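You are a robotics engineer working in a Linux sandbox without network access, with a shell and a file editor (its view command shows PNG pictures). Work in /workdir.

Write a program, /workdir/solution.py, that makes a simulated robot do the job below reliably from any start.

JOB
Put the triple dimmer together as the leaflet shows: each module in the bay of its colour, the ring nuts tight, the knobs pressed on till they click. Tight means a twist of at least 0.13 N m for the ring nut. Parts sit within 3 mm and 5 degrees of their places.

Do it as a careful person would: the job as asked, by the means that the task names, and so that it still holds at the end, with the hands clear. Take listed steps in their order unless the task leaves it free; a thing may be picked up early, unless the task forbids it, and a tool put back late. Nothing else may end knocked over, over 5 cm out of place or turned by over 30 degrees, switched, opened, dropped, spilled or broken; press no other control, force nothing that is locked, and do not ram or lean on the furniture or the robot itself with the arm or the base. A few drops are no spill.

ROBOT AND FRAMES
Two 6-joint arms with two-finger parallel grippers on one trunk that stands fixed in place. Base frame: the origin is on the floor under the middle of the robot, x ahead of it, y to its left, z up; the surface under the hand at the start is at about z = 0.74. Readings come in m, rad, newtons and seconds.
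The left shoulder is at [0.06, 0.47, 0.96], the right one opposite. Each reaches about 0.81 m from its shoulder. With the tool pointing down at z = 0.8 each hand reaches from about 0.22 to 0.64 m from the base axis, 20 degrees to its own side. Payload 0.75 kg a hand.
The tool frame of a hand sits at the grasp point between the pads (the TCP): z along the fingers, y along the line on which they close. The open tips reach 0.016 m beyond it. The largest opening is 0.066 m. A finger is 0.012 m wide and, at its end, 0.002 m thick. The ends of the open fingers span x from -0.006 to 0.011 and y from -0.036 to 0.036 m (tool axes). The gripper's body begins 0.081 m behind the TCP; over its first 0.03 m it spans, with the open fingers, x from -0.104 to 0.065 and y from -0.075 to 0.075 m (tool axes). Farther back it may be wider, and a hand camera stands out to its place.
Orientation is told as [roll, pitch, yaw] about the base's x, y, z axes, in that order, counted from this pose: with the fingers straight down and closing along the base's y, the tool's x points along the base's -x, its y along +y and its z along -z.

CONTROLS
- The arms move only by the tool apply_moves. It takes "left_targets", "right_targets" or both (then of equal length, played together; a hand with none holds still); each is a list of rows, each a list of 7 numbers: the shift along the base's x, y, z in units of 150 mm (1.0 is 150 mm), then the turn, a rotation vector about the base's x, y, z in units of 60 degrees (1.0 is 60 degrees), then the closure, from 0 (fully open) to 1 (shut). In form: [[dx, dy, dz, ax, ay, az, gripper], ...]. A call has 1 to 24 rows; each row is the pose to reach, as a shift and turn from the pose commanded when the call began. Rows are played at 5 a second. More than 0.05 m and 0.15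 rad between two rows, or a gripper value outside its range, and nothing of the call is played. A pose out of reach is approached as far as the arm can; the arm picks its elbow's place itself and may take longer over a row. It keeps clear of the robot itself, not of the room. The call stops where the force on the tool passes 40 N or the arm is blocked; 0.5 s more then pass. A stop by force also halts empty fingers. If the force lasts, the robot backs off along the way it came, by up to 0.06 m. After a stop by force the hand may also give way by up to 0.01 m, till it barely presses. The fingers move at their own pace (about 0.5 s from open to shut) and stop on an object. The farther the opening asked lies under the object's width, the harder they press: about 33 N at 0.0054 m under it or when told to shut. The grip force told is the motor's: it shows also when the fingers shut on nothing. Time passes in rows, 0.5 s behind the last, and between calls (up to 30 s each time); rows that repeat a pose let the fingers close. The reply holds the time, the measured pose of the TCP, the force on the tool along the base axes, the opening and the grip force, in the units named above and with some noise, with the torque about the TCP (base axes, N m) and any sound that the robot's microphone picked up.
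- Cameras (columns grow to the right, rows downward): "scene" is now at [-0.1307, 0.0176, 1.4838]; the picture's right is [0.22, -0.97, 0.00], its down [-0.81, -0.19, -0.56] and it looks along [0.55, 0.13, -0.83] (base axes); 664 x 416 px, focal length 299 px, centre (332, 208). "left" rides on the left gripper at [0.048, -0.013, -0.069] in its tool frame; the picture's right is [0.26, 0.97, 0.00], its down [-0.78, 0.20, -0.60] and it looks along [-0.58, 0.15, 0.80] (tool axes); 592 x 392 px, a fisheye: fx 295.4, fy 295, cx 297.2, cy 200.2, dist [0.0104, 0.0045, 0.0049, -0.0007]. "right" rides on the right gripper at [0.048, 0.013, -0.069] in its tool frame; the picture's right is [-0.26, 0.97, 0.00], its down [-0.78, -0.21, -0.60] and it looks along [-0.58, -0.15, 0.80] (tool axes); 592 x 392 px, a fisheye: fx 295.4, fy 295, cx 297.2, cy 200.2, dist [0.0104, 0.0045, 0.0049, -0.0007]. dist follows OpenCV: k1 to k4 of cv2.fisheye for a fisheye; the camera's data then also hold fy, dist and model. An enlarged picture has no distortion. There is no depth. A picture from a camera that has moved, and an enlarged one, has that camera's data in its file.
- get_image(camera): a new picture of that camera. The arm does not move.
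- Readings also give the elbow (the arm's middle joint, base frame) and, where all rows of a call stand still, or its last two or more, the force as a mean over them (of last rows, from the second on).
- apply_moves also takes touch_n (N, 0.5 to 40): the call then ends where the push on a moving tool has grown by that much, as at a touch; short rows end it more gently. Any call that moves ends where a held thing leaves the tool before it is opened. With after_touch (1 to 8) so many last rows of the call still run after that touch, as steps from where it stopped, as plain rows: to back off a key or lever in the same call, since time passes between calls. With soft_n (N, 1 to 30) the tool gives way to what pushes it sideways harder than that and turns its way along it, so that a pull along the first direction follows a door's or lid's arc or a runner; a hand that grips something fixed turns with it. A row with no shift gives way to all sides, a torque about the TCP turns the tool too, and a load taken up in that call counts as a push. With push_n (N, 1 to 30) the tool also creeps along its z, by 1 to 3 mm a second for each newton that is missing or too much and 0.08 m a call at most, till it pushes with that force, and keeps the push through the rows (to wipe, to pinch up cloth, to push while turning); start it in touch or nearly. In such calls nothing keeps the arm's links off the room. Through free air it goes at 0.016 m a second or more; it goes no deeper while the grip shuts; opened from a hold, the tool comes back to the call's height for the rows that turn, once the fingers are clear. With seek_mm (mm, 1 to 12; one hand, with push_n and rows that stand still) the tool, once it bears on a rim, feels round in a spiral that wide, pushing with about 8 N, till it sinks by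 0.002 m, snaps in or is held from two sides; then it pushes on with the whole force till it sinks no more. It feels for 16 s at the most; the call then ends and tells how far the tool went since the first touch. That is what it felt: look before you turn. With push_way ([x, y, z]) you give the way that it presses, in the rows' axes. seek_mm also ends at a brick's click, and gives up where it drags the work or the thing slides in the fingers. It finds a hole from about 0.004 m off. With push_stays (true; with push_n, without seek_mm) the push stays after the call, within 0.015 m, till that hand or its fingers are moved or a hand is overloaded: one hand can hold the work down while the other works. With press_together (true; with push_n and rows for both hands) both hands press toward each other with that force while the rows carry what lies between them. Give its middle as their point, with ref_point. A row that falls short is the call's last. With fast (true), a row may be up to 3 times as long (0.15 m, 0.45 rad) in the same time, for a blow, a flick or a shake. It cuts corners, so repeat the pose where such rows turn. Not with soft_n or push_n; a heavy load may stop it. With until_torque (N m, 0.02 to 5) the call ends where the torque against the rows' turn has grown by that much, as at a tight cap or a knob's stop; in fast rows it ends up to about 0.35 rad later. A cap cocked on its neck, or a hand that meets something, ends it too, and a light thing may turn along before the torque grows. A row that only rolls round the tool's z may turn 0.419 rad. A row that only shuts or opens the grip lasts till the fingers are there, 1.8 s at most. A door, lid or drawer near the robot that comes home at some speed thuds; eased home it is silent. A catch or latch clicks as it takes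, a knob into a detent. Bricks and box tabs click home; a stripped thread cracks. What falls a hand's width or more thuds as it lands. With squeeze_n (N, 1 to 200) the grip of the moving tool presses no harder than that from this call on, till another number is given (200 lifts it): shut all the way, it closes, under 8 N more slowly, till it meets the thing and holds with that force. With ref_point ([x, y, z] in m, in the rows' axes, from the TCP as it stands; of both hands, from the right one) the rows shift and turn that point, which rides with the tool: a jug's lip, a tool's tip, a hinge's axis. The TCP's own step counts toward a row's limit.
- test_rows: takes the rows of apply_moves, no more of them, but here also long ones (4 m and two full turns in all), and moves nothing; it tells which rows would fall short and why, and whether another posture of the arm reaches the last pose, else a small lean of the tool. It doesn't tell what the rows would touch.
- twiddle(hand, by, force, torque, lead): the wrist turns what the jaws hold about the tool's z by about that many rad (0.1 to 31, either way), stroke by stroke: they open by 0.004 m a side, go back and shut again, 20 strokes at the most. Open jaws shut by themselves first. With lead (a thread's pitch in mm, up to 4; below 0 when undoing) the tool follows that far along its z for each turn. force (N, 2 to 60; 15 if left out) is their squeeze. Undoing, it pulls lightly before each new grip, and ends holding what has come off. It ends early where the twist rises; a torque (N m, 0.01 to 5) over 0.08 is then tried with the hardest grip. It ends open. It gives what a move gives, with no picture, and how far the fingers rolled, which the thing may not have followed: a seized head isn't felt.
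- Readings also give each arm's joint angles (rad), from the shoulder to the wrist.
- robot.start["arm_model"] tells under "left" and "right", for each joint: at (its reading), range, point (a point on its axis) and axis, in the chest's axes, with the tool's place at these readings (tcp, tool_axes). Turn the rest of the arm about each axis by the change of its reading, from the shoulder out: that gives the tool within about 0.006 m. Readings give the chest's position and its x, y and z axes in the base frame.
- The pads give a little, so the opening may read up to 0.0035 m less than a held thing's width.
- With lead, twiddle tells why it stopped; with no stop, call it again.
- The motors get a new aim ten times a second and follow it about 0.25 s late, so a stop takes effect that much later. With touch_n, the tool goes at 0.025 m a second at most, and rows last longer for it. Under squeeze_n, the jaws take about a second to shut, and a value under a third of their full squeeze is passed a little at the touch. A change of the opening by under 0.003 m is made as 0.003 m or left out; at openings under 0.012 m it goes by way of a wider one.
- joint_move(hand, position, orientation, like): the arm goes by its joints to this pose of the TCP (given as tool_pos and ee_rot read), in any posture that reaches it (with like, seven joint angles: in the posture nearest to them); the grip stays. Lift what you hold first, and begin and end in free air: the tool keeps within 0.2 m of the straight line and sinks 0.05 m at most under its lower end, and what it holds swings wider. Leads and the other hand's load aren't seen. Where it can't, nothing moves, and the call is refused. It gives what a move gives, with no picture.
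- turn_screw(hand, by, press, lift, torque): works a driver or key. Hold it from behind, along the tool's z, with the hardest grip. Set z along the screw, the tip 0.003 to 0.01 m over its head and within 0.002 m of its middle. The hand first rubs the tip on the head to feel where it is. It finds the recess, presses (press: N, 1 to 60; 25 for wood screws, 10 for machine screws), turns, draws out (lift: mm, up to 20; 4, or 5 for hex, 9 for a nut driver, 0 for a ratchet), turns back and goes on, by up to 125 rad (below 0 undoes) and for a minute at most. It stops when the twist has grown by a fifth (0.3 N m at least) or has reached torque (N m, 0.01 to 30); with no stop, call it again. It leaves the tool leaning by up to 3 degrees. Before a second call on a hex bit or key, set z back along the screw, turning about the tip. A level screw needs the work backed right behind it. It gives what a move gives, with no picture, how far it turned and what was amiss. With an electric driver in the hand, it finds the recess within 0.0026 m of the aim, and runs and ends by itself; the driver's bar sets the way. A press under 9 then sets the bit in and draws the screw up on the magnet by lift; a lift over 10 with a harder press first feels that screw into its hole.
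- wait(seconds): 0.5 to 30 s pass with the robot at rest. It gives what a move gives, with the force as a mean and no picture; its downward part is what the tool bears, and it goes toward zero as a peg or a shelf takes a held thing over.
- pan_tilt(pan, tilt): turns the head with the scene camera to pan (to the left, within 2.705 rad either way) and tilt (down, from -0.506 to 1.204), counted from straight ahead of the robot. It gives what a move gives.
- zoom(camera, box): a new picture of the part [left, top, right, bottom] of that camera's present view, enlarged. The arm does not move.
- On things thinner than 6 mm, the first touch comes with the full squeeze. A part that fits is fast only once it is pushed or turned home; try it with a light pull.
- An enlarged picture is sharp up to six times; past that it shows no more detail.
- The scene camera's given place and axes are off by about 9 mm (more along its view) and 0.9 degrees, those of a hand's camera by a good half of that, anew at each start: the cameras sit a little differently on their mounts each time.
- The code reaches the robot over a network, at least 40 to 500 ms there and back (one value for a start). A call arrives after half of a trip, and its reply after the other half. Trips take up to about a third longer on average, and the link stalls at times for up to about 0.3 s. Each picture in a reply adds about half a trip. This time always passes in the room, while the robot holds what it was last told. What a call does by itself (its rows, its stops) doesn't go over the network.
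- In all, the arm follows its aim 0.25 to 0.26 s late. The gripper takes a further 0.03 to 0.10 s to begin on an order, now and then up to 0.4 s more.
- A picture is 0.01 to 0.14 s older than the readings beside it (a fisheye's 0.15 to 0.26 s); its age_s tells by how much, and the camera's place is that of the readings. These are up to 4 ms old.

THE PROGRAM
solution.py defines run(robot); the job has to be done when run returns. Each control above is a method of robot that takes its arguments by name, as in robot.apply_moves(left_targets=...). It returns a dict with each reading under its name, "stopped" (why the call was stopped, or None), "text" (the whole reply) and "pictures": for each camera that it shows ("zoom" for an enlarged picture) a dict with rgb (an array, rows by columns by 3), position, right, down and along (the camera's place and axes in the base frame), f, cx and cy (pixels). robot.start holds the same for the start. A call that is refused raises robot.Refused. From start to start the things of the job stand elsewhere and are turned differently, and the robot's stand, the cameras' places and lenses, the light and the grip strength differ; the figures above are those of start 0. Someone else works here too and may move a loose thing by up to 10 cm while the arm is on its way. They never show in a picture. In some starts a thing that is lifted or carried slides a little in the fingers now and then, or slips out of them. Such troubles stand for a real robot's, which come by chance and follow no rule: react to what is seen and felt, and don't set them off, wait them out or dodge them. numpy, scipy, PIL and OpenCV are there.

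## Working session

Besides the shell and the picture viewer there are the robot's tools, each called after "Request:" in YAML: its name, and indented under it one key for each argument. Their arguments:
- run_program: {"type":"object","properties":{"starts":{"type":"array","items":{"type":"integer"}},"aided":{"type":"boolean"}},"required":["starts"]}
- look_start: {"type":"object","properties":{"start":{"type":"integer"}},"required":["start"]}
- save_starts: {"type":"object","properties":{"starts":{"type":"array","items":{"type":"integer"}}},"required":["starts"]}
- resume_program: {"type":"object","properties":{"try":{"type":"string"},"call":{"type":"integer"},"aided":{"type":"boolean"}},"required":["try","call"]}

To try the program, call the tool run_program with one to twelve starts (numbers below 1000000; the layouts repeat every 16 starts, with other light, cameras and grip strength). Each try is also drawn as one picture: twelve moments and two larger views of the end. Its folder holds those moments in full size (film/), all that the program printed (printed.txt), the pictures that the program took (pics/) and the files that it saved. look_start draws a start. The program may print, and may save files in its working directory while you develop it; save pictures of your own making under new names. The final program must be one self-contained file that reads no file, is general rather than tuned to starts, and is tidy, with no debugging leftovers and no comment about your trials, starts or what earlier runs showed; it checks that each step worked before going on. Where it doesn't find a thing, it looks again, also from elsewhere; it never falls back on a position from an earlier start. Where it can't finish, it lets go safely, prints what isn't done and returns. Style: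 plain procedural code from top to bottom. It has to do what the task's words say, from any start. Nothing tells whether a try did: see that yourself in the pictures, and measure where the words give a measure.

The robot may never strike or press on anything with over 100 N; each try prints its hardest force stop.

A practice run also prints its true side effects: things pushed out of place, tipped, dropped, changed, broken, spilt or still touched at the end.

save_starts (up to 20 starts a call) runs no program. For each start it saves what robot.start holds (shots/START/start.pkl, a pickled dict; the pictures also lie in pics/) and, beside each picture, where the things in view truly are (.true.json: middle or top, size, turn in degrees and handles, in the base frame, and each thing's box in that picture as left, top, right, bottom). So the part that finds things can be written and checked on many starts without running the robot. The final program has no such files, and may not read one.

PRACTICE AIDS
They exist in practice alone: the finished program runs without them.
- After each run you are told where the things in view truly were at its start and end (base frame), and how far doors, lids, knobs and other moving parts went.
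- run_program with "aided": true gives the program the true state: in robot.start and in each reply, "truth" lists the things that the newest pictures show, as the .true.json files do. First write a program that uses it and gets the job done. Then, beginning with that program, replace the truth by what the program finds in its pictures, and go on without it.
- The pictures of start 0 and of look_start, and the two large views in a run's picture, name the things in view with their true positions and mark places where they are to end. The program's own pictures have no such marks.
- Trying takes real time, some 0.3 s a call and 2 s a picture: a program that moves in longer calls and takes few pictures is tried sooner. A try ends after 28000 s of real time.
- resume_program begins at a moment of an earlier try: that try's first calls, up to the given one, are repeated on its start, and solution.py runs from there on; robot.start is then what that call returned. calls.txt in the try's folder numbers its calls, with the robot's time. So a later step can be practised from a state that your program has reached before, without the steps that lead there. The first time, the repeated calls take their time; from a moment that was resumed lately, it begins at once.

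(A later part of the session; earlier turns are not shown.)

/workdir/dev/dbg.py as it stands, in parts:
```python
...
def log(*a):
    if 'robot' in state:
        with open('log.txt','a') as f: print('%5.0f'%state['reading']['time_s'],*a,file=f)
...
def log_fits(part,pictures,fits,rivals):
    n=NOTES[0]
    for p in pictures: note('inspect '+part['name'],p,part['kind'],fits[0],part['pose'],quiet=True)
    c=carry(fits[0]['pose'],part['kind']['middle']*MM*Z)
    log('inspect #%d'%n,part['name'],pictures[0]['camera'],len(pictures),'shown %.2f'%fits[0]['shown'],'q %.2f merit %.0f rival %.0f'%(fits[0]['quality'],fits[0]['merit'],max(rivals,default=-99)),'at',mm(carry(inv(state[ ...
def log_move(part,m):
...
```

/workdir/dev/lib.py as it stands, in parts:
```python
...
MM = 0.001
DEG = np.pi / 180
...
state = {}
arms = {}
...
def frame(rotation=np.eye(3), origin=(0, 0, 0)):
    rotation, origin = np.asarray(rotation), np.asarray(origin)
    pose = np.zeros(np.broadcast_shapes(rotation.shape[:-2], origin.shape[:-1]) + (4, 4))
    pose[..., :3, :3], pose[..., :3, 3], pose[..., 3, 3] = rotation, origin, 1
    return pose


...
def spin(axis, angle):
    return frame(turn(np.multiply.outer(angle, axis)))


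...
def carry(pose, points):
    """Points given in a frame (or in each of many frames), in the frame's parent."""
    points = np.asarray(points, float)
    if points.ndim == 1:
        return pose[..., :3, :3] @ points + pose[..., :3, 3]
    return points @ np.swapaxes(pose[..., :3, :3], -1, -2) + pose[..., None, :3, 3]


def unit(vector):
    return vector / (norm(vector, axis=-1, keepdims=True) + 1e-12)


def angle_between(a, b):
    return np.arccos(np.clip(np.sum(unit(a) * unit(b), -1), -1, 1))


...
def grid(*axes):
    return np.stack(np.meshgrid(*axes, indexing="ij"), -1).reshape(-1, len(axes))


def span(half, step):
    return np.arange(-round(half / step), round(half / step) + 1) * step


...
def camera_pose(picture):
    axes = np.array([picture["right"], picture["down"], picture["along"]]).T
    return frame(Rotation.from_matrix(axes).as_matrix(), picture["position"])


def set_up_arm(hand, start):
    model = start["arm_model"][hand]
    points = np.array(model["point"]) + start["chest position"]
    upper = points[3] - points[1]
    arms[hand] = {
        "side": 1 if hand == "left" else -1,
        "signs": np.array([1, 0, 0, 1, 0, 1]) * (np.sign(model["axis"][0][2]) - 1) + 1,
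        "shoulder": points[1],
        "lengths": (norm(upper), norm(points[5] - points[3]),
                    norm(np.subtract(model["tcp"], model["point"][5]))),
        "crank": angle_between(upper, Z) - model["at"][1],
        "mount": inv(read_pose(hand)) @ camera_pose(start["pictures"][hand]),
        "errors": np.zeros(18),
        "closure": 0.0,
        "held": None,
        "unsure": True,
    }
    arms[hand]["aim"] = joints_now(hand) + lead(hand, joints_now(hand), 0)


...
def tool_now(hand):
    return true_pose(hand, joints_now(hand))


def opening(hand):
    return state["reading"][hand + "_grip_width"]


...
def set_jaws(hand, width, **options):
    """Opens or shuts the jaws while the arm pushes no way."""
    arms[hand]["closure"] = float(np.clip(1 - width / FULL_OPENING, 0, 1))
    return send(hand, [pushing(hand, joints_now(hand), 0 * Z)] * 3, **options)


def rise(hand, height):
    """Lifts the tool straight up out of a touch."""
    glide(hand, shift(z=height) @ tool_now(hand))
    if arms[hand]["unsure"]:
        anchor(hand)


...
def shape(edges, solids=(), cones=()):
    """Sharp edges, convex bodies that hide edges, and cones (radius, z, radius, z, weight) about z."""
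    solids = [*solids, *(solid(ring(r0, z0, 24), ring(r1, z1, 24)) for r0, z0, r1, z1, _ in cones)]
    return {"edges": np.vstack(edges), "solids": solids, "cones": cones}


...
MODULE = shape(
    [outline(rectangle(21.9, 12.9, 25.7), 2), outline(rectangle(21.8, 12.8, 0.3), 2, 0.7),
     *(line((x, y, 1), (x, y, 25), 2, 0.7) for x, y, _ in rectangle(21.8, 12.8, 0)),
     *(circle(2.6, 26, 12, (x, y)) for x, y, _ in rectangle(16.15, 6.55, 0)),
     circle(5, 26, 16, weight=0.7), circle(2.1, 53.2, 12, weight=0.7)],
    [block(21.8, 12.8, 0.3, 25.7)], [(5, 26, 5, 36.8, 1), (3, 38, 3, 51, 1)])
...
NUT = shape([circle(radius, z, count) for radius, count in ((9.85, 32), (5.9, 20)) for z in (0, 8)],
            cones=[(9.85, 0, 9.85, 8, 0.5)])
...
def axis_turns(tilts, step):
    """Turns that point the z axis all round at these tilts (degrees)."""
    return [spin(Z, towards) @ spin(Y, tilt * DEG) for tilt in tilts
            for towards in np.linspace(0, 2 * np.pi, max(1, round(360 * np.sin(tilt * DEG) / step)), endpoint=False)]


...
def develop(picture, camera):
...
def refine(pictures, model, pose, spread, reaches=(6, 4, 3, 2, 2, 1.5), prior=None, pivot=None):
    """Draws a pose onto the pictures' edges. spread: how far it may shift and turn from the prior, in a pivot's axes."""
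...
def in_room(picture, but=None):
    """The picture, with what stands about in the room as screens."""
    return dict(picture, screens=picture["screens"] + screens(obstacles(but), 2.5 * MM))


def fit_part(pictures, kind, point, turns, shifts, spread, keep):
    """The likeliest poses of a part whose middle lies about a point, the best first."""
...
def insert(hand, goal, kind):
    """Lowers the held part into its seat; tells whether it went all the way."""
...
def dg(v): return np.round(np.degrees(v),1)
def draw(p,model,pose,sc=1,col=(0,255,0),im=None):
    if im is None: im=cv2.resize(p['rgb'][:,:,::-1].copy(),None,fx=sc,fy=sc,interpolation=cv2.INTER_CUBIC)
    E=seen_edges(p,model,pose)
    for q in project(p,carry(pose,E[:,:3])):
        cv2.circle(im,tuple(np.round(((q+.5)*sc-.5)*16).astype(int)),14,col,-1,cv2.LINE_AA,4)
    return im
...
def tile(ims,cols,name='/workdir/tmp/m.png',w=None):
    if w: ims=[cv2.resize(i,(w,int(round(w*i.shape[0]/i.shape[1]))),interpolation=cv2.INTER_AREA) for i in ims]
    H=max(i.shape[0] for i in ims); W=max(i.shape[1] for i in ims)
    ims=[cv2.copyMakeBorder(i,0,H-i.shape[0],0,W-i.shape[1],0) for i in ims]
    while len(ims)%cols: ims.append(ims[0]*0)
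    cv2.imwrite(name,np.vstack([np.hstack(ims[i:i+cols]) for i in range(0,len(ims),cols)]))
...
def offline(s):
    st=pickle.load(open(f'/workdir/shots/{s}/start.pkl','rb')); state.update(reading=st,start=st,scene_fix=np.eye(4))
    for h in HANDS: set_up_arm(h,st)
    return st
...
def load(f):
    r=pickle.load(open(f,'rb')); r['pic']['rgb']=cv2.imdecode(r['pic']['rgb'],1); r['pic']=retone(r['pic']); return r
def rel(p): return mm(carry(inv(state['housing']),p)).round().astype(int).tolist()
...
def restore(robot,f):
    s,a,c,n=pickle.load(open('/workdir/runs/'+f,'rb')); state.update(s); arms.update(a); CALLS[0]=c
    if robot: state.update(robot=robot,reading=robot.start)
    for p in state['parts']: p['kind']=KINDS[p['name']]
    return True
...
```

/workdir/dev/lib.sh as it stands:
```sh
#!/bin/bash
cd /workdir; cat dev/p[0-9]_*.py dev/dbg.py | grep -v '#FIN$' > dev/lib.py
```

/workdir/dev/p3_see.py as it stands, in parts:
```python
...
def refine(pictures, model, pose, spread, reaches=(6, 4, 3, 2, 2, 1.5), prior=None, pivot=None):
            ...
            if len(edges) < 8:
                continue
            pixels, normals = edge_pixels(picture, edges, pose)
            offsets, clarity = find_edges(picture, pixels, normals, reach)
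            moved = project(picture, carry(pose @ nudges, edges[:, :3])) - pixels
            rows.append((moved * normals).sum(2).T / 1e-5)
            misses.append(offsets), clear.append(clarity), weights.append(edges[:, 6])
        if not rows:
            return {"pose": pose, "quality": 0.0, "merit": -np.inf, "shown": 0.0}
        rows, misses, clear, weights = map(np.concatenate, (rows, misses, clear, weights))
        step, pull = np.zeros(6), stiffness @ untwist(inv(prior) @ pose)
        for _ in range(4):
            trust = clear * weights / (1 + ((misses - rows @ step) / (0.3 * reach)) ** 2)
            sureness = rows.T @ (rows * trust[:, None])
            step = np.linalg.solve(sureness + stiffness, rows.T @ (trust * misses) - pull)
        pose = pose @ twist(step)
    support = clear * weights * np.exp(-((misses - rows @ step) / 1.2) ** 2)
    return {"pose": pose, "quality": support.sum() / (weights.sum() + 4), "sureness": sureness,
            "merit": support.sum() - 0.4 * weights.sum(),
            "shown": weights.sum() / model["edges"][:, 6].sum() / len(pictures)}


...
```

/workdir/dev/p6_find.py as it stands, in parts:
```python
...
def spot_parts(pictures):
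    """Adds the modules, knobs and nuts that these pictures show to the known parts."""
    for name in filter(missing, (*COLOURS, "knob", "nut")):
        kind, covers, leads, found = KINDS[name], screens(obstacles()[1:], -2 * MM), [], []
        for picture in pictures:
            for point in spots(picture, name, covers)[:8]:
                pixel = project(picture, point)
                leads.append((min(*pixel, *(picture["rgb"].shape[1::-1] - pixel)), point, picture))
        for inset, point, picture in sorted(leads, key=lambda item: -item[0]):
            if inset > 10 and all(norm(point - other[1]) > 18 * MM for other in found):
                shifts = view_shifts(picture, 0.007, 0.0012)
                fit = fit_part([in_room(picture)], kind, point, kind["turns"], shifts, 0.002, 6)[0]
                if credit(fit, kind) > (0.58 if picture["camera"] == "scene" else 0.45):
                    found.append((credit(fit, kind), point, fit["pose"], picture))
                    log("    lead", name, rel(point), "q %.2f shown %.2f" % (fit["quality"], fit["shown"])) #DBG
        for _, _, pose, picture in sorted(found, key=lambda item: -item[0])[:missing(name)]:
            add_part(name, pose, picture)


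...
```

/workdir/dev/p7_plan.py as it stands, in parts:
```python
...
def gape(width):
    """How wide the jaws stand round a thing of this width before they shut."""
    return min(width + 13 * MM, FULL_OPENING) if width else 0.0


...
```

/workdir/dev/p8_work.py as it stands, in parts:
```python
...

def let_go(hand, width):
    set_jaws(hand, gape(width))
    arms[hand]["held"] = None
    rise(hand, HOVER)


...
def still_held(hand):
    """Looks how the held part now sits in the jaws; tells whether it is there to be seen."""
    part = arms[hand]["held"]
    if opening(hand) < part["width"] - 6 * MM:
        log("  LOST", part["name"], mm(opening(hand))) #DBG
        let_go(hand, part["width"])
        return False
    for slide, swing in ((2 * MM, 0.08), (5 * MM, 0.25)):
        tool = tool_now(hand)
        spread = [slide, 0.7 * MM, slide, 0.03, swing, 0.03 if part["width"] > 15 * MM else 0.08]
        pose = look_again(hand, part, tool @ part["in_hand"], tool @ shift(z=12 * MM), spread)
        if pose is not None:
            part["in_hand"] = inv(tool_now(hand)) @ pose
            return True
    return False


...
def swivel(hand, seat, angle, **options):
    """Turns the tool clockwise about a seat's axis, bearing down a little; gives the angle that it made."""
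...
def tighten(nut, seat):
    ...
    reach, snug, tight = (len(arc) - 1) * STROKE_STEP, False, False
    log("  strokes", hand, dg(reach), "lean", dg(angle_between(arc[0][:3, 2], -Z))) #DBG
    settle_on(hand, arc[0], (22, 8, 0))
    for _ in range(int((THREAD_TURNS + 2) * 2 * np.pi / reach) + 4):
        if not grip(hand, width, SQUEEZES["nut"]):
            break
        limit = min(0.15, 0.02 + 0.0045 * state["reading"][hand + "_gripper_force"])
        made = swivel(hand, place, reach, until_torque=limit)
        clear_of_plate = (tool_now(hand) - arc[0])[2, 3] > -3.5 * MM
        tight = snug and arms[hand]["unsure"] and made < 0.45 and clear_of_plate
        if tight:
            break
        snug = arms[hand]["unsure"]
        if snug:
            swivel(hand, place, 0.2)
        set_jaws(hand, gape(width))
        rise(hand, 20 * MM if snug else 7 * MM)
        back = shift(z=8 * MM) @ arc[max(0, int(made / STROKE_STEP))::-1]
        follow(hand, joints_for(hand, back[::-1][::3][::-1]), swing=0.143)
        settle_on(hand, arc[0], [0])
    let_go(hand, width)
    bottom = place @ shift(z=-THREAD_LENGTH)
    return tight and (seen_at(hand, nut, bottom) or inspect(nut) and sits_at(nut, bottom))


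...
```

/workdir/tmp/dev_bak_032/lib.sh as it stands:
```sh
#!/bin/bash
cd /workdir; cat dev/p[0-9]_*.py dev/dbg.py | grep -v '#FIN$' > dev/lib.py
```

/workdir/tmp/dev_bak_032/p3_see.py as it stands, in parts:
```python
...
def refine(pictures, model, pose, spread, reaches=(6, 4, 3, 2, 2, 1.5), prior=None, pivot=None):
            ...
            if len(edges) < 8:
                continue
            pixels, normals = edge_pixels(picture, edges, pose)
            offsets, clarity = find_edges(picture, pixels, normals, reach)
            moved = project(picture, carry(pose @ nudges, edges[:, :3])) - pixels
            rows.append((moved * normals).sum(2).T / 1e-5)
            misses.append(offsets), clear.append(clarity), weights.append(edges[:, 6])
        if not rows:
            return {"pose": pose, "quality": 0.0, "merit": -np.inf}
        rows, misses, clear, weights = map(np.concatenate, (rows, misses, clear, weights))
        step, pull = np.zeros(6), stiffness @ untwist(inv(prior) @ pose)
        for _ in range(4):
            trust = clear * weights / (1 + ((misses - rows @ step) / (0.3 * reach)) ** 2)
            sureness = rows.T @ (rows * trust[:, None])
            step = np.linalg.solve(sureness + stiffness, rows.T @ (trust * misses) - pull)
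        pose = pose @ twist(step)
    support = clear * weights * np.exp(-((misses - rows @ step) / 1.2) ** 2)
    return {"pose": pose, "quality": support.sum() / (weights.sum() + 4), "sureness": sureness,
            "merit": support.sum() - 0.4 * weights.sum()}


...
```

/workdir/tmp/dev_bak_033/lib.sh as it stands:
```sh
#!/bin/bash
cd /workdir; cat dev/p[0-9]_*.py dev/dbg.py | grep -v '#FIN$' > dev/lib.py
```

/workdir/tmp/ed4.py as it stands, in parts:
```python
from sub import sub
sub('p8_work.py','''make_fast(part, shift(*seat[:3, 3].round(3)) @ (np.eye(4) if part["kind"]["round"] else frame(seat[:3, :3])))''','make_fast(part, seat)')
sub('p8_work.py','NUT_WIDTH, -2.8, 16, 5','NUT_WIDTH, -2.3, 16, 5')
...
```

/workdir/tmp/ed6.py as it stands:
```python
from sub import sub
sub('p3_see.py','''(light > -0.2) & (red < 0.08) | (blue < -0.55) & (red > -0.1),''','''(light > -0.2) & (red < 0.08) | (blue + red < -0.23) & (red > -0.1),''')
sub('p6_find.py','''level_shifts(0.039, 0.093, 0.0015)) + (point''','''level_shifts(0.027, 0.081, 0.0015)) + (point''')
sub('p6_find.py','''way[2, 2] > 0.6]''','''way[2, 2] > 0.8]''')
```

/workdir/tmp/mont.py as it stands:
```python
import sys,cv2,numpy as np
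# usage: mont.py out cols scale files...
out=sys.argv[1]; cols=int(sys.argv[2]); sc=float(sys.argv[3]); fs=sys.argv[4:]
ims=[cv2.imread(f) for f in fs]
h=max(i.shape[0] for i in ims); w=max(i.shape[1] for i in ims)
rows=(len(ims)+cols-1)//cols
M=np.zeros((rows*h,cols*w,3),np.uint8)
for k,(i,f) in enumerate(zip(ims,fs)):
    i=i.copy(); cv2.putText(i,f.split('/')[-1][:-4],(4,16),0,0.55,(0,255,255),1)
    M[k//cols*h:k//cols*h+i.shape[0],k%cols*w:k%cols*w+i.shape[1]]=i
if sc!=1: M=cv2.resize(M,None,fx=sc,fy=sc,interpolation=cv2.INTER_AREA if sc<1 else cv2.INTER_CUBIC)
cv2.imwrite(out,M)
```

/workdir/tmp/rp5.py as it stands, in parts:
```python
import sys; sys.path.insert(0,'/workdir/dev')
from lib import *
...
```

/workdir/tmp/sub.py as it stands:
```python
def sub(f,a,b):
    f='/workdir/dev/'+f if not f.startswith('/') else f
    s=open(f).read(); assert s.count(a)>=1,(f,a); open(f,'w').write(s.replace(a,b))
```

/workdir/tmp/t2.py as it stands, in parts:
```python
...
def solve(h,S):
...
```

```bash
cd /workdir; cat > tmp/rp6.py <<'E'
import sys; sys.path.insert(0,'/workdir/dev')
from lib import *
import lib, json
offline(1000%16); restore(None,'033_start1000/ck/604.pkl')
def pic(n):
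    d=json.load(open(f'/workdir/runs/032_start1000/pics/{n}_zoom.json'))
    d['rgb']=cv2.imread(f'/workdir/runs/032_start1000/pics/{n}_zoom.png')[:,:,::-1].copy()
    return d
d=pic(722); print({k:v for k,v in d.items() if k!='rgb'})
print([ (p['name'],'seat' in p) for p in state['parts']])
state['parts']=[p for p in state['parts'] if 'seat' in p]
point=carry(state['housing'],np.array([137,-234,4])*MM)
ims=[]
for ns in [(722,725,728),(731,734,736),(739,742,745)]:
    pics=[]
    for n in ns:
        d=pic(n)
        state['reading']=dict(state['reading'],right_grip_width=0.033,left_grip_width=0.033)
        p=in_room(develop(d,'right')); pics.append(p)
    kind=NUT; step=1.4*kind['cell']*MM
    shifts=grid(span(0.004,step),span(0.004,step),span(0.024,step))@camera_pose(state['start']['pictures']['scene'])[:3,:3].T
    for k in (2,3):
        f=fit_part(pics[:k],kind,point,kind['turns'],shifts,0.004,10)[0]
        print(ns,k,'q %.2f merit %.1f shown %.2f'%(f['quality'],f['merit'],f['shown']),rel(carry(f['pose'],4*MM*Z)),dg(angle_between(f['pose'][:3,2],Z)))
    ims+=[draw(p,NUT,f['pose']) for p in pics]
tile(ims,3,w=400)
E
dev/lib.sh; python3 tmp/rp6.py
```

```text
Traceback (most recent call last):
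  File "/workdir/tmp/rp6.py", line 9, in <module>
    d=pic(722); print({k:v for k,v in d.items() if k!='rgb'})
  File "/workdir/tmp/rp6.py", line 6, in pic
    d=json.load(open(f'/workdir/runs/032_start1000/pics/{n}_zoom.json'))
                ~~~~^^^^^^^^^^^^^^^^^^^^^^^^^^^^^^^^^^^^^^^^^^^^^^^^^^^
FileNotFoundError: [Errno 2] No such file or directory: '/workdir/runs/032_start1000/pics/722_zoom.json'
```

```bash
cd /workdir; ls runs/032_start1000/pics | grep png | tail -50 | tr '\n' ' '; cat runs/032_start1000/pics/811_zoom.json; ls runs/032_start1000/pics | grep png | head -100 | tr '\n' ' '
```

```text
483_zoom.png 676_zoom.png 682_zoom.png 684_zoom.png 688_zoom.png 691_zoom.png 694_zoom.png 696_zoom.png 698_zoom.png 701_zoom.png 704_zoom.png 708_zoom.png 711_zoom.png 715_zoom.png 717_zoom.png 719_zoom.png 721_zoom.png 723_zoom.png 726_zoom.png 728_zoom.png 730_zoom.png 732_zoom.png 734_zoom.png 736_zoom.png 738_zoom.png 740_zoom.png 742_zoom.png 746_zoom.png 748_zoom.png 751_zoom.png 754_zoom.png 756_zoom.png 759_zoom.png 762_zoom.png 766_zoom.png 769_zoom.png 772_zoom.png 775_zoom.png 777_zoom.png 780_zoom.png 783_zoom.png 787_zoom.png 790_zoom.png 793_zoom.png 796_zoom.png 798_zoom.png 801_zoom.png 804_zoom.png 807_zoom.png 811_zoom.png {"position": [0.5811, -0.1664, 0.8489], "right": [0.6964, 0.7058, 0.1298], "down": [0.1906, -0.3564, 0.9147], "along": [0.6918, -0.6123, -0.3827], "f": 1528.3, "cx": 297.2, "cy": 696.3, "age_s": 0.216}000_left.png 000_right.png 000_scene.png 004_scene.png 005_zoom.png 006_scene.png 007_zoom.png 008_zoom.png 009_zoom.png 010_zoom.png 011_zoom.png 012_zoom.png 013_zoom.png 017_zoom.png 020_zoom.png 023_zoom.png 025_zoom.png 029_zoom.png 031_zoom.png 036_zoom.png 038_zoom.png 041_zoom.png 045_zoom.png 052_zoom.png 055_zoom.png 057_zoom.png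 061_zoom.png 064_zoom.png 066_zoom.png 069_zoom.png 074_zoom.png 077_zoom.png 079_zoom.png 086_zoom.png 089_zoom.png 094_zoom.png 101_zoom.png 104_zoom.png 112_zoom.png 115_zoom.png 123_zoom.png 130_zoom.png 133_zoom.png 134_zoom.png 143_zoom.png 148_zoom.png 152_zoom.png 156_zoom.png 164_zoom.png 167_zoom.png 168_zoom.png 178_zoom.png 180_zoom.png 184_zoom.png 187_zoom.png 195_zoom.png 197_zoom.png 198_zoom.png 208_zoom.png 213_zoom.png 217_zoom.png 220_zoom.png 227_zoom.png 229_zoom.png 239_zoom.png 241_zoom.png 243_zoom.png 247_zoom.png 254_zoom.png 256_zoom.png 265_zoom.png 268_zoom.png 271_zoom.png 274_zoom.png 282_zoom.png 284_zoom.png 285_zoom.png 295_zoom.png 448_zoom.png 454_zoom.png 458_zoom.png 462_zoom.png 469_zoom.png 472_zoom.png 473_zoom.png 483_zoom.png 676_zoom.png 682_zoom.png 684_zoom.png 688_zoom.png 691_zoom.png 694_zoom.png 696_zoom.png 698_zoom.png 701_zoom.png 704_zoom.png 708_zoom.png 711_zoom.png 715_zoom.png 717_zoom.png 
```

```bash
cd /workdir; sed -i 's/pic(722)/pic(754)/; s/\[(722,725,728),(731,734,736),(739,742,745)\]/[(688,691,694),(696,698,701),(754,756,759),(783,787,790)]/' tmp/rp6.py; python3 tmp/rp6.py
```

```text
{'position': [0.5955, -0.3285, 0.8283], 'right': [-0.5115, 0.8504, 0.1234], 'down': [0.4306, 0.1294, 0.8932], 'along': [0.7436, 0.51, -0.4324], 'f': 1170.6, 'cx': 303.4, 'cy': 612.2, 'age_s': 0.213}
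[('shield', True), ('red', True), ('green', True), ('blue', True), ('face plate', True), ('knob', False), ('knob', False), ('knob', False), ('nut', False), ('nut', True), ('nut', False)]
(688, 691, 694) 2 q 0.09 merit -8.9 shown 0.14 [142, -240, -9] 36.1
(688, 691, 694) 3 q 0.09 merit -8.9 shown 0.10 [142, -240, -9] 36.1
(696, 698, 701) 2 q 0.08 merit -7.1 shown 0.11 [140, -231, -8] 68.5
(696, 698, 701) 3 q 0.07 merit -17.2 shown 0.17 [128, -230, 9] 83.9
(754, 756, 759) 2 q 0.05 merit -7.7 shown 0.11 [125, -237, 22] 35.4
(754, 756, 759) 3 q 0.05 merit -7.7 shown 0.07 [125, -237, 22] 35.4
(783, 787, 790) 2 q 0.04 merit -4.8 shown 0.07 [126, -239, 19] 51.9
(783, 787, 790) 3 q 0.04 merit -4.7 shown 0.04 [123, -238, 19] 34.9
```

```bash
cd /workdir; cat > tmp/rp6.py <<'E'
import sys; sys.path.insert(0,'/workdir/dev')
from lib import *
import lib, json
offline(1000%16); restore(None,'033_start1000/ck/604.pkl')
def pic(n):
    d=json.load(open(f'/workdir/runs/032_start1000/pics/{n}_zoom.json'))
    d['rgb']=cv2.imread(f'/workdir/runs/032_start1000/pics/{n}_zoom.png')[:,:,::-1].copy()
    return d
state['parts']=[p for p in state['parts'] if 'seat' in p]
state['reading']=dict(state['reading'],right_grip_width=0.033,left_grip_width=0.033)
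ims=[]
for ns in [(682,684),(688,691),(694,696),(698,701),(704,708),(711,715),(754,756),(783,787)]:
    pics=[in_room(develop(pic(n),'right')) for n in ns]
    A=np.zeros((3,3));b=np.zeros(3)
    for p in pics:
        h,w=p['rgb'].shape[:2]
        d=unit(p['pose'][:3,:3]@np.array([(w/2-p['cx'])/p['f'],(h/2-p['cy'])/p['f'],1])); M=np.eye(3)-np.outer(d,d); A+=M; b+=M@p['pose'][:3,3]
    point=np.linalg.solve(A,b)
    kind=NUT; step=1.4*kind['cell']*MM
    shifts=grid(span(0.004,step),span(0.004,step),span(0.024,step))@camera_pose(state['start']['pictures']['scene'])[:3,:3].T
    f=fit_part(pics,kind,point,kind['turns'],shifts,0.004,10)[0]
    print(ns,rel(point),'q %.2f merit %.1f shown %.2f'%(f['quality'],f['merit'],f['shown']),rel(carry(f['pose'],4*MM*Z)),dg(angle_between(f['pose'][:3,2],Z)))
    ims+=[draw(p,NUT,f['pose']) for p in pics]
tile(ims,4,w=300)
E
python3 tmp/rp6.py
```

```text
(682, 684) [148, -230, 7] q 0.49 merit 11.3 shown 0.51 [162, -225, -5] 74.0
(688, 691) [163, -225, -8] q 0.45 merit 7.8 shown 0.56 [161, -228, -3] 79.3
(694, 696) [177, -229, -33] q 0.53 merit 21.5 shown 0.70 [173, -233, -35] 95.5
(698, 701) [164, -224, -16] q 0.45 merit 6.8 shown 0.50 [162, -220, -7] 79.6
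(704, 708) [163, -229, -10] q 0.47 merit 10.1 shown 0.55 [162, -234, -5] 78.7
(711, 715) [175, -236, -18] q 0.43 merit 5.5 shown 0.62 [170, -238, -4] 82.6
(754, 756) [169, -237, -13] q 0.59 merit 30.4 shown 0.70 [175, -231, -13] 41.5
(783, 787) [170, -235, -19] q 0.46 merit 7.9 shown 0.47 [169, -236, -15] 92.4
```

View /workdir/tmp/m.png

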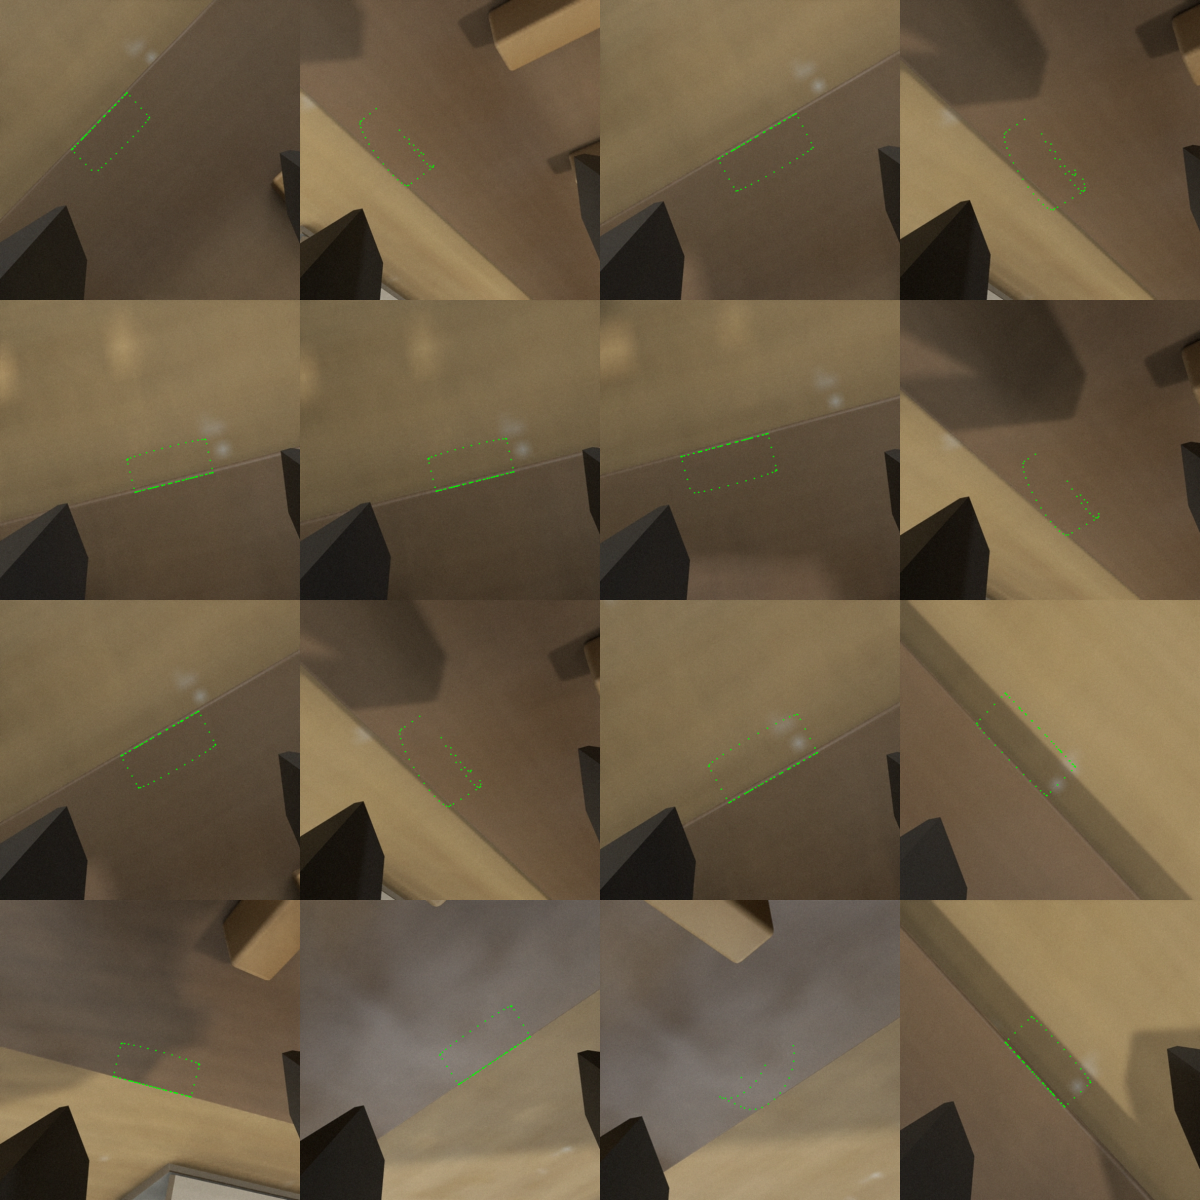

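```bash
cd /workdir; cp -r dev tmp/dev_bak_034; cat > tmp/ed34.py <<'E'
import sys; sys.path.insert(0,'/workdir/tmp')
from sub import sub
sub('p3_see.py','''"merit": -np.inf, "shown": 0.0}''','''"merit": -np.inf}''')
sub('p3_see.py','''            "merit": support.sum() - 0.4 * weights.sum(),
            "shown": weights.sum() / model["edges"][:, 6].sum() / len(pictures)}''','''            "merit": support.sum() - 0.4 * weights.sum()}''')
sub('p6_find.py','''                    log("    lead", name, rel(point), "q %.2f shown %.2f" % (fit["quality"], fit["shown"])) #DBG\n''','')
sub('dbg.py',"""'shown %.2f'%fits[0]['shown'],""",'')
sub('p8_work.py','''def let_go(hand, width):''','''def holding(hand, width):
    return opening(hand) > width - 6 * MM


def let_go(hand, width):''')
sub('p8_work.py','''    if opening(hand) < part["width"] - 6 * MM:''','''    if not holding(hand, part["width"]):''')
sub('p8_work.py','''        clear_of_plate = (tool_now(hand) - arc[0])[2, 3] > -3.5 * MM
        tight = snug and arms[hand]["unsure"] and made < 0.45 and clear_of_plate
        if tight:
            break
        snug = arms[hand]["unsure"]
        if snug:
            swivel(hand, place, 0.2)
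        set_jaws(hand, gape(width))
        rise(hand, 20 * MM if snug else 7 * MM)
''','''        resisted = arms[hand]["unsure"] and holding(hand, width)
        clear_of_plate = (tool_now(hand) - arc[0])[2, 3] > -3.5 * MM
        tight = snug and resisted and made < 0.45 and clear_of_plate
        if tight:
            break
        if resisted:
            swivel(hand, place, 0.2)
        snug = resisted and holding(hand, width)
        set_jaws(hand, gape(width))
        rise(hand, 20 * MM if arms[hand]["unsure"] else 7 * MM)
''')
E
python3 tmp/ed34.py; dev/lib.sh; grep -n "inspect\|on housing\|PLAN\|TRUTH\|LOST\|FAULT\|grip" runs/033_start70/log.txt | cut -c1-210 | sed -n 1,60p
```

```text
19:  159 TRUTH dimmer housing [0, 0, 15] -90.0/0
21:  184 inspect #28 green left 2 shown 0.68 q 0.60 merit 60 rival 28 at [ 53.4 354.8   1.2] moved [ 0.4 -0.8  1.8] tilt 90.4
23:  184 PLAN green left STAGED w44 lean 5>5 cost 4.5 to [-91, 289, 13] tilt 90
28:  202   grip 43.2 18.3
34:  227 TRUTH dimmer housing [0, 0, 15] -90.0/0
36:  241 inspect #33 blue left 2 shown 0.85 q 0.65 merit 93 rival 18 at [114.7 180.9  13.3] moved [ 0.2 -0.3  0.6] tilt 0.3
38:  241 PLAN blue left final w10 lean 25>25 cost 1.8 to [0, 50, 3] tilt 0
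43:  263   grip 8.3 21.7
58:  298 TRUTH blue [0, 50, 30] 91.0/0; dimmer housing [0, 0, 15] -90.0/0
60:  308 inspect #40 green left 2 shown 0.65 q 0.60 merit 56 rival 21 at [-98.9 280.6  12.5] moved [ 0.4 -0.1  0.4] tilt 90.3
62:  308 PLAN green left STAGED w10 lean 40>50 cost 3.5 to [-100, -20, 0] tilt 0
67:  332   grip 8.3 19.8
73:  353 TRUTH blue [0, 50, 30] 91.0/0; dimmer housing [0, 0, 15] -90.0/0
75:  371 inspect #45 green left 2 shown 0.65 q 0.76 merit 102 rival 30 at [-98.4 -19.3  12. ] moved [ 0.3  0.  -0.5] tilt 0.3
77:  371 PLAN green right final w10 lean 25>25 cost 1.7 to [0, -50, 3] tilt 0
82:  401   grip 8.3 22.0
85:  417   LOST green 0.0
97:  427    #52 green on housing q 0.76 
99:  427 TRUTH blue [0, 50, 30] 91.0/0; green [15, -65, 33] 90.0/78
101:  464 inspect #57 green right 2 shown 0.55 q 0.60 merit 49 rival 4 at [  2.8 -62.3  28.8] moved [-2.8  0.2  2.8] tilt 78.0
103:  464 PLAN green NONE
104:  464 TRUTH blue [0, 50, 30] 91.0/0; green [15, -65, 33] 90.0/78; dimmer housing [0, 0, 15] -90.0/0
106:  492 inspect #59 red left 2 shown 0.79 q 0.48 merit 30 rival 20 at [147.3  43.4  13. ] moved [ 4.1 -0.5 -2.8] tilt 0.3
107:  499 inspect #61 red left 3 shown 0.80 q 0.49 merit 48 rival 27 at [147.5  43.5  12.4] moved [ 4.2 -0.4 -3.4] tilt 0.4
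109:  499 PLAN red left STAGED w10 lean 50>50 cost 4.7 to [-100, -20, 0] tilt 0
114:  518   grip 8.3 21.2
120:  535 TRUTH blue [0, 50, 30] 91.0/0; green [15, -65, 33] 90.0/78; dimmer housing [0, 0, 15] -90.0/0
122:  553 inspect #67 red left 2 shown 0.77 q 0.75 merit 119 rival 53 at [-99.7 -19.7  12.1] moved [ 0.5  0.2 -0.2] tilt 0.2
124:  553 PLAN red left final w10 lean 25>25 cost 1.7 to [0, 0, 3] tilt 0
129:  571   grip 8.3 21.4
132:  586   LOST red 0.0
143:  597    #74 red on housing q 0.77 
145:  597 TRUTH blue [0, 50, 30] 91.0/0; red [16, 0, 33] -90.0/71; green [15, -65, 33] 90.0/78
147:  634 inspect #79 red left 2 shown 0.61 q 0.55 merit 42 rival 21 at [-0.2  0.4 48.1] moved [-12.1   0.   18.1] tilt 90.0
149:  634 PLAN red left final w10 lean 55>35 cost 3.1 to [0, 0, 3] tilt 0
162:  652    #85 red on housing q 0.77 
164:  652 TRUTH blue [0, 50, 30] 91.0/0; red [16, 0, 33] -90.0/71; green [15, -65, 33] 90.0/78
166:  689 inspect #90 red left 2 shown 0.59 q 0.51 merit 30 rival 21 at [ 0.1  0.5 48.1] moved [-11.4   0.3  17.9] tilt 90.4
167:  696 inspect #92 red left 3 shown 0.45 q 0.39 merit -3 rival -7 at [12.9  0.5 28.8] moved [ 1.4  0.3 -1.4] tilt 91.0
178:  708    #98 red on housing q 0.75 
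180:  708 TRUTH blue [0, 50, 30] 91.0/0; red [16, 0, 33] -90.0/71; green [15, -65, 33] 90.0/78
182:  747 inspect #103 red left 2 shown 0.27 q 0.48 merit 12 rival 2 at [ 0.7  1.1 50.1] moved [-11.2   0.8  20. ] tilt 89.1
183:  756 inspect #105 red left 3 shown 0.40 q 0.40 merit 3 rival -2 at [ 3.3  0.6 34.9] moved [-8.5  0.2  4.8] tilt 90.8
185:  756 PLAN red NONE
186:  756 TRUTH blue [0, 50, 30] 91.0/0; red [16, 0, 33] -90.0/71; green [15, -65, 33] 90.0/78; dimmer housing [0, 0, 15] -90.0/0
188:  780 inspect #108 red left 2 shown 0.31 q 0.53 merit 20 rival 13 at [10.2  0.4 21.6] moved [  6.8  -0.2 -13.3] tilt 90.5
189:  788 inspect #110 red left 3 shown 0.44 q 0.43 merit 11 rival -2 at [ 0.6  0.2 36.1] moved [-2.7 -0.4  1.2] tilt 90.0
191:  788 PLAN red right STAGED w10 lean 50>40 cost 4.0 to [-100, -20, 0] tilt 0
203:  820    #117 red on housing q 0.78 
205:  820 TRUTH blue [0, 50, 30] 91.0/0; red [16, 0, 33] -90.0/71; green [15, -65, 33] 90.0/78
207:  862 inspect #122 red left 2 shown 0.64 q 0.47 merit 22 rival 17 at [-0.3  0.7 48.5] moved [-11.8   0.5  18.2] tilt 90.2
208:  870 inspect #124 red left 3 shown 0.47 q 0.46 merit 20 rival 12 at [-0.7  0.6 44.3] moved [-12.3   0.4  14.1] tilt 90.5
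210:  870 PLAN red left final w10 lean 56>35 cost 3.4 to [0, 0, 3] tilt 0
222:  894    #131 red on housing q 0.76 
224:  894 TRUTH blue [0, 50, 30] 91.0/0; red [16, 0, 33] -90.0/71; green [15, -65, 33] 90.0/78
226:  934 inspect #136 red left 2 shown 0.62 q 0.51 merit 32 rival 15 at [ 0.3  0.5 48.2] moved [-11.6   0.1  18.2] tilt 90.5
228:  934 PLAN red left final w10 lean 56>35 cost 3.1 to [0, 0, 3] tilt 0
240:  951    #142 red on housing q 0.75 
242:  951 TRUTH blue [0, 50, 30] 91.0/0; red [16, 0, 33] -90.0/71; green [15, -65, 33] 90.0/78
244:  989 inspect #147 red left 2 shown 0.29 q 0.52 merit 17 rival 7 at [ 0.5  1.1 50.3] moved [-11.3   0.7  20.2] tilt 89.6
```

```bash
cd /workdir; cat dev/e_fault.py | head -80
```

```text
# start -> (names that are fitted, drops: name -> list of (stage, share of the way))
PLATES = [*COLOURS, "shield", "face plate"]
TESTS = {
    67: (COLOURS, {"blue": [("way", 0.93)]}),
    70: (COLOURS, {"green": [("way", 0.85)], "red": [("way", 0.9)]}),
    74: (COLOURS, {"green": [("way", 0.9)], "red": [("way", 0.8)], "blue": [("way", 0.85)]}),
    71: (PLATES, {"shield": [("way", 0.0)], "face plate": [("way", 0.8)]}),
    88: (PLATES, {"shield": [("way", 0.3)], "face plate": [("way", 0.8)]}),
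}
START = int(os.getcwd().rsplit("start", 1)[-1]) if "start" in os.getcwd() else None
if START in TESTS:
    _fit_all, _bring_over, _tighten = fit_all, bring_over, tighten


    def fit_all(names):
        if names[0] not in TESTS[START][0]:
            return True
        return _fit_all(names)


    def tighten(nut, seat):
        log("TIGHTEN SKIPPED")
        return True


    def bring_over(hand, place):
        part = arms[hand]["held"]
        drops = TESTS[START][1].get(part["name"])
        if drops and norm(carry(inv(state["housing"]), place[:3, 3])[:2] * (1, 0.3)) < 0.03:
            share = drops.pop(0)[1]
            start, goal = tool_now(hand), shift(z=HOVER) @ place @ inv(part["in_hand"])
            pose = true_pose(hand, joints_now(hand) + share * (joints_for(hand, goal) - joints_now(hand)))
            if 0.1 < share < 1:
                pose[2, 3] = max(pose[2, 3], goal[2, 3] + 0.005)
            if share:
                go_to(hand, pose)
            log("INJECT drop", part["name"], share, rel((tool_now(hand) @ part["in_hand"])[:3, 3]))
            set_jaws(hand, gape(part["width"]))
            set_jaws(hand, 0)
        return _bring_over(hand, place)


    _advance, _search = advance, search


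    class Late(Exception):
        pass


    def advance(part, aside=False):
        if state["reading"]["time_s"] > 1500:
            raise Late
        return _advance(part, aside)


    def search(name):
        if state["reading"]["time_s"] > 1500:
            raise Late
        return _search(name)


    def make_room():
        pass


    _run2 = run


    def run(robot):
        try:
            _run2(robot)
        except Late:
            log("LATE")
            log_end()
```

```bash
cd /workdir; cat > tmp/rp7.py <<'E'
import sys; sys.path.insert(0,'/workdir/dev')
from lib import *
import lib, glob
ims=[]
def ck_before(run,t):
    best=None
    for l in open(f'/workdir/runs/{run}/log.txt'):
        if ' CK calls' in l and float(l.split()[0])<t: best=l.split()[3]
    return f'{run}/ck/{best}.pkl'
run='033_start70'
for t,ins in [(630,(79,80)),(680,(90,91)),(740,(103,104)),(860,(122,123))]:
    offline(70%16); restore(None,ck_before(run,t))
    rs=[load(f'/workdir/runs/{run}/n/%03d.pkl'%k) for k in ins]; pics=[r['pic'] for r in rs]
    prior=rs[0]['prior']; f0=rs[0]['fit']
    g=refine(pics,MODULE,prior,[0.004]*3+[0.15]*3,(10,8,6,4,3,2,2))
    mid=lambda P:rel(carry(P,13*MM*Z))
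    print(ins,'logged q %.2f m %.0f'%(f0['quality'],f0['merit']),mid(f0['pose']),'| prior',mid(prior),dg(angle_between(prior[:3,2],Z)),'refined q %.2f m %.0f'%(g['quality'],g['merit']),mid(g['pose']),dg(angle_between(g['pose'][:3,2],Z)))
    for p in pics: ims+=[draw(p,MODULE,f0['pose']),draw(p,MODULE,g['pose'],col=(0,0,255))]
tile(ims[:8],4,w=350)
E
python3 tmp/rp7.py
```

```text
(79, 80) logged q 0.55 m 42 [0, 0, 48] | prior [12, 0, 30] 45.1 refined q 0.27 m -38 [13, 1, 30] 44.4
(90, 91) logged q 0.51 m 30 [0, 0, 48] | prior [12, 0, 30] 90.4 refined q 0.31 m -14 [12, 1, 30] 90.9
(103, 104) logged q 0.48 m 12 [1, 1, 50] | prior [12, 0, 30] 45.1 refined q 0.26 m -39 [13, 0, 29] 44.9
(122, 123) logged q 0.47 m 22 [0, 1, 48] | prior [12, 0, 30] 90.3 refined q 0.30 m -16 [12, 1, 30] 90.9
```

View /workdir/tmp/m.png

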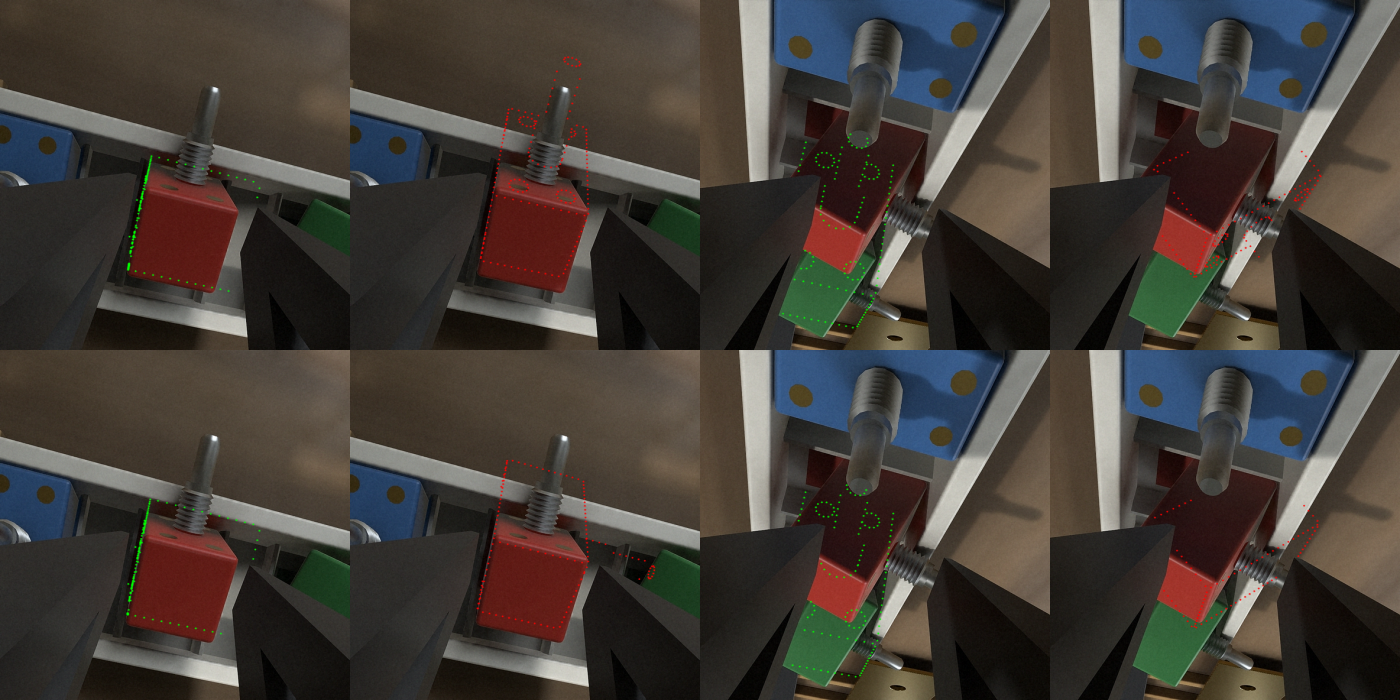

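```bash
cd /workdir; cat > tmp/rp7.py <<'E'
import sys; sys.path.insert(0,'/workdir/dev')
from lib import *
import lib, glob
ims=[]
def ck_before(run,t):
    best=None
    for l in open(f'/workdir/runs/{run}/log.txt'):
        if ' CK calls' in l and float(l.split()[0])<t: best=l.split()[3]
    return f'{run}/ck/{best}.pkl'
TUM=np.array([tip @ spin(Z, yaw * DEG) for tip in axis_turns(range(0, 106, 15), 15) for yaw in range(0, 180, 15)])
print(len(TUM))
cases=[('033_start70',630,(79,80)),('033_start70',680,(90,91)),('033_start70',740,(103,104)),('033_start70',460,(57,58)),('033_start67',315,(47,48)),('033_start74',280,(40,41))]
run,t,ins=cases[int(sys.argv[1])]
offline(int(run.split('start')[1])%16); restore(None,ck_before(run,t))
rs=[load(f'/workdir/runs/{run}/n/%03d.pkl'%k) for k in ins]; pics=[r['pic'] for r in rs]
prior=rs[0]['prior']; f0=rs[0]['fit']
mid=lambda P:rel(carry(P,13*MM*Z))
t0=time.time()
fits=fit_part(pics,MODULE,carry(prior,13*MM*Z),[frame(prior[:3,:3]),*TUM],grid(*[span(0.012,0.002)]*3),0.004,10); g=fits[0]
print(rs[0]['tag'],ins,'logged q %.2f m %.0f'%(f0['quality'],f0['merit']),mid(f0['pose']),dg(angle_between(f0['pose'][:3,2],Z)),'| prior',mid(prior),'wide q %.2f m %.0f'%(g['quality'],g['merit']),mid(g['pose']),dg(angle_between(g['pose'][:3,2],Z)),'%.0fs'%(time.time()-t0),[round(f['merit']) for f in fits])
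tile([draw(p,MODULE,g['pose']) for p in pics],2,name='/workdir/tmp/w%s.png'%sys.argv[1],w=300)
E
nproc; for i in 0 1 2 3 4 5; do OMP_NUM_THREADS=1 OPENBLAS_NUM_THREADS=1 python3 tmp/rp7.py $i & done; wait; python3 tmp/mont.py tmp/m.png 2 1 tmp/w[0-5].png
```

```text
2
1524
inspect red (90, 91) logged q 0.51 m 30 [0, 0, 48] 90.4 | prior [12, 0, 30] wide q 0.65 m 31 [3, 1, 28] 92.0 176s [31, 8, 6, 5, 3, -2, -8, -11, -12, -20]
1524
inspect red (79, 80) logged q 0.55 m 42 [0, 0, 48] 90.0 | prior [12, 0, 30] wide q 0.66 m 61 [3, 0, 28] 71.2 176s [61, 37, 21, 16, 11, 1, -1, -8, -9, -14]
1524
inspect blue (47, 48) logged q 0.55 m 30 [-2, 49, 26] 45.8 | prior [-4, 49, 29] wide q 0.55 m 30 [-2, 49, 26] 45.7 177s [30, 30, 5, -12, -14, -17, -18, -33, -40, -48]
1524
inspect red (103, 104) logged q 0.48 m 12 [1, 1, 50] 89.1 | prior [12, 0, 30] wide q 0.66 m 58 [3, 0, 28] 71.0 178s [58, 32, 18, 8, 8, -2, -3, -4, -7, -16]
1524
inspect green (57, 58) logged q 0.60 m 49 [3, -62, 29] 78.0 | prior [6, -62, 26] wide q 0.63 m 55 [3, -62, 29] 76.8 179s [55, 49, 11, 4, 3, -2, -2, -3, -12, -20]
1524
inspect red (40, 41) logged q 0.58 m 34 [4, 44, 25] 74.8 | prior [2, 44, 28] wide q 0.59 m 37 [4, 44, 25] 74.8 180s [37, 36, 22, 17, 7, -5, -5, -7, -9, -25]
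```

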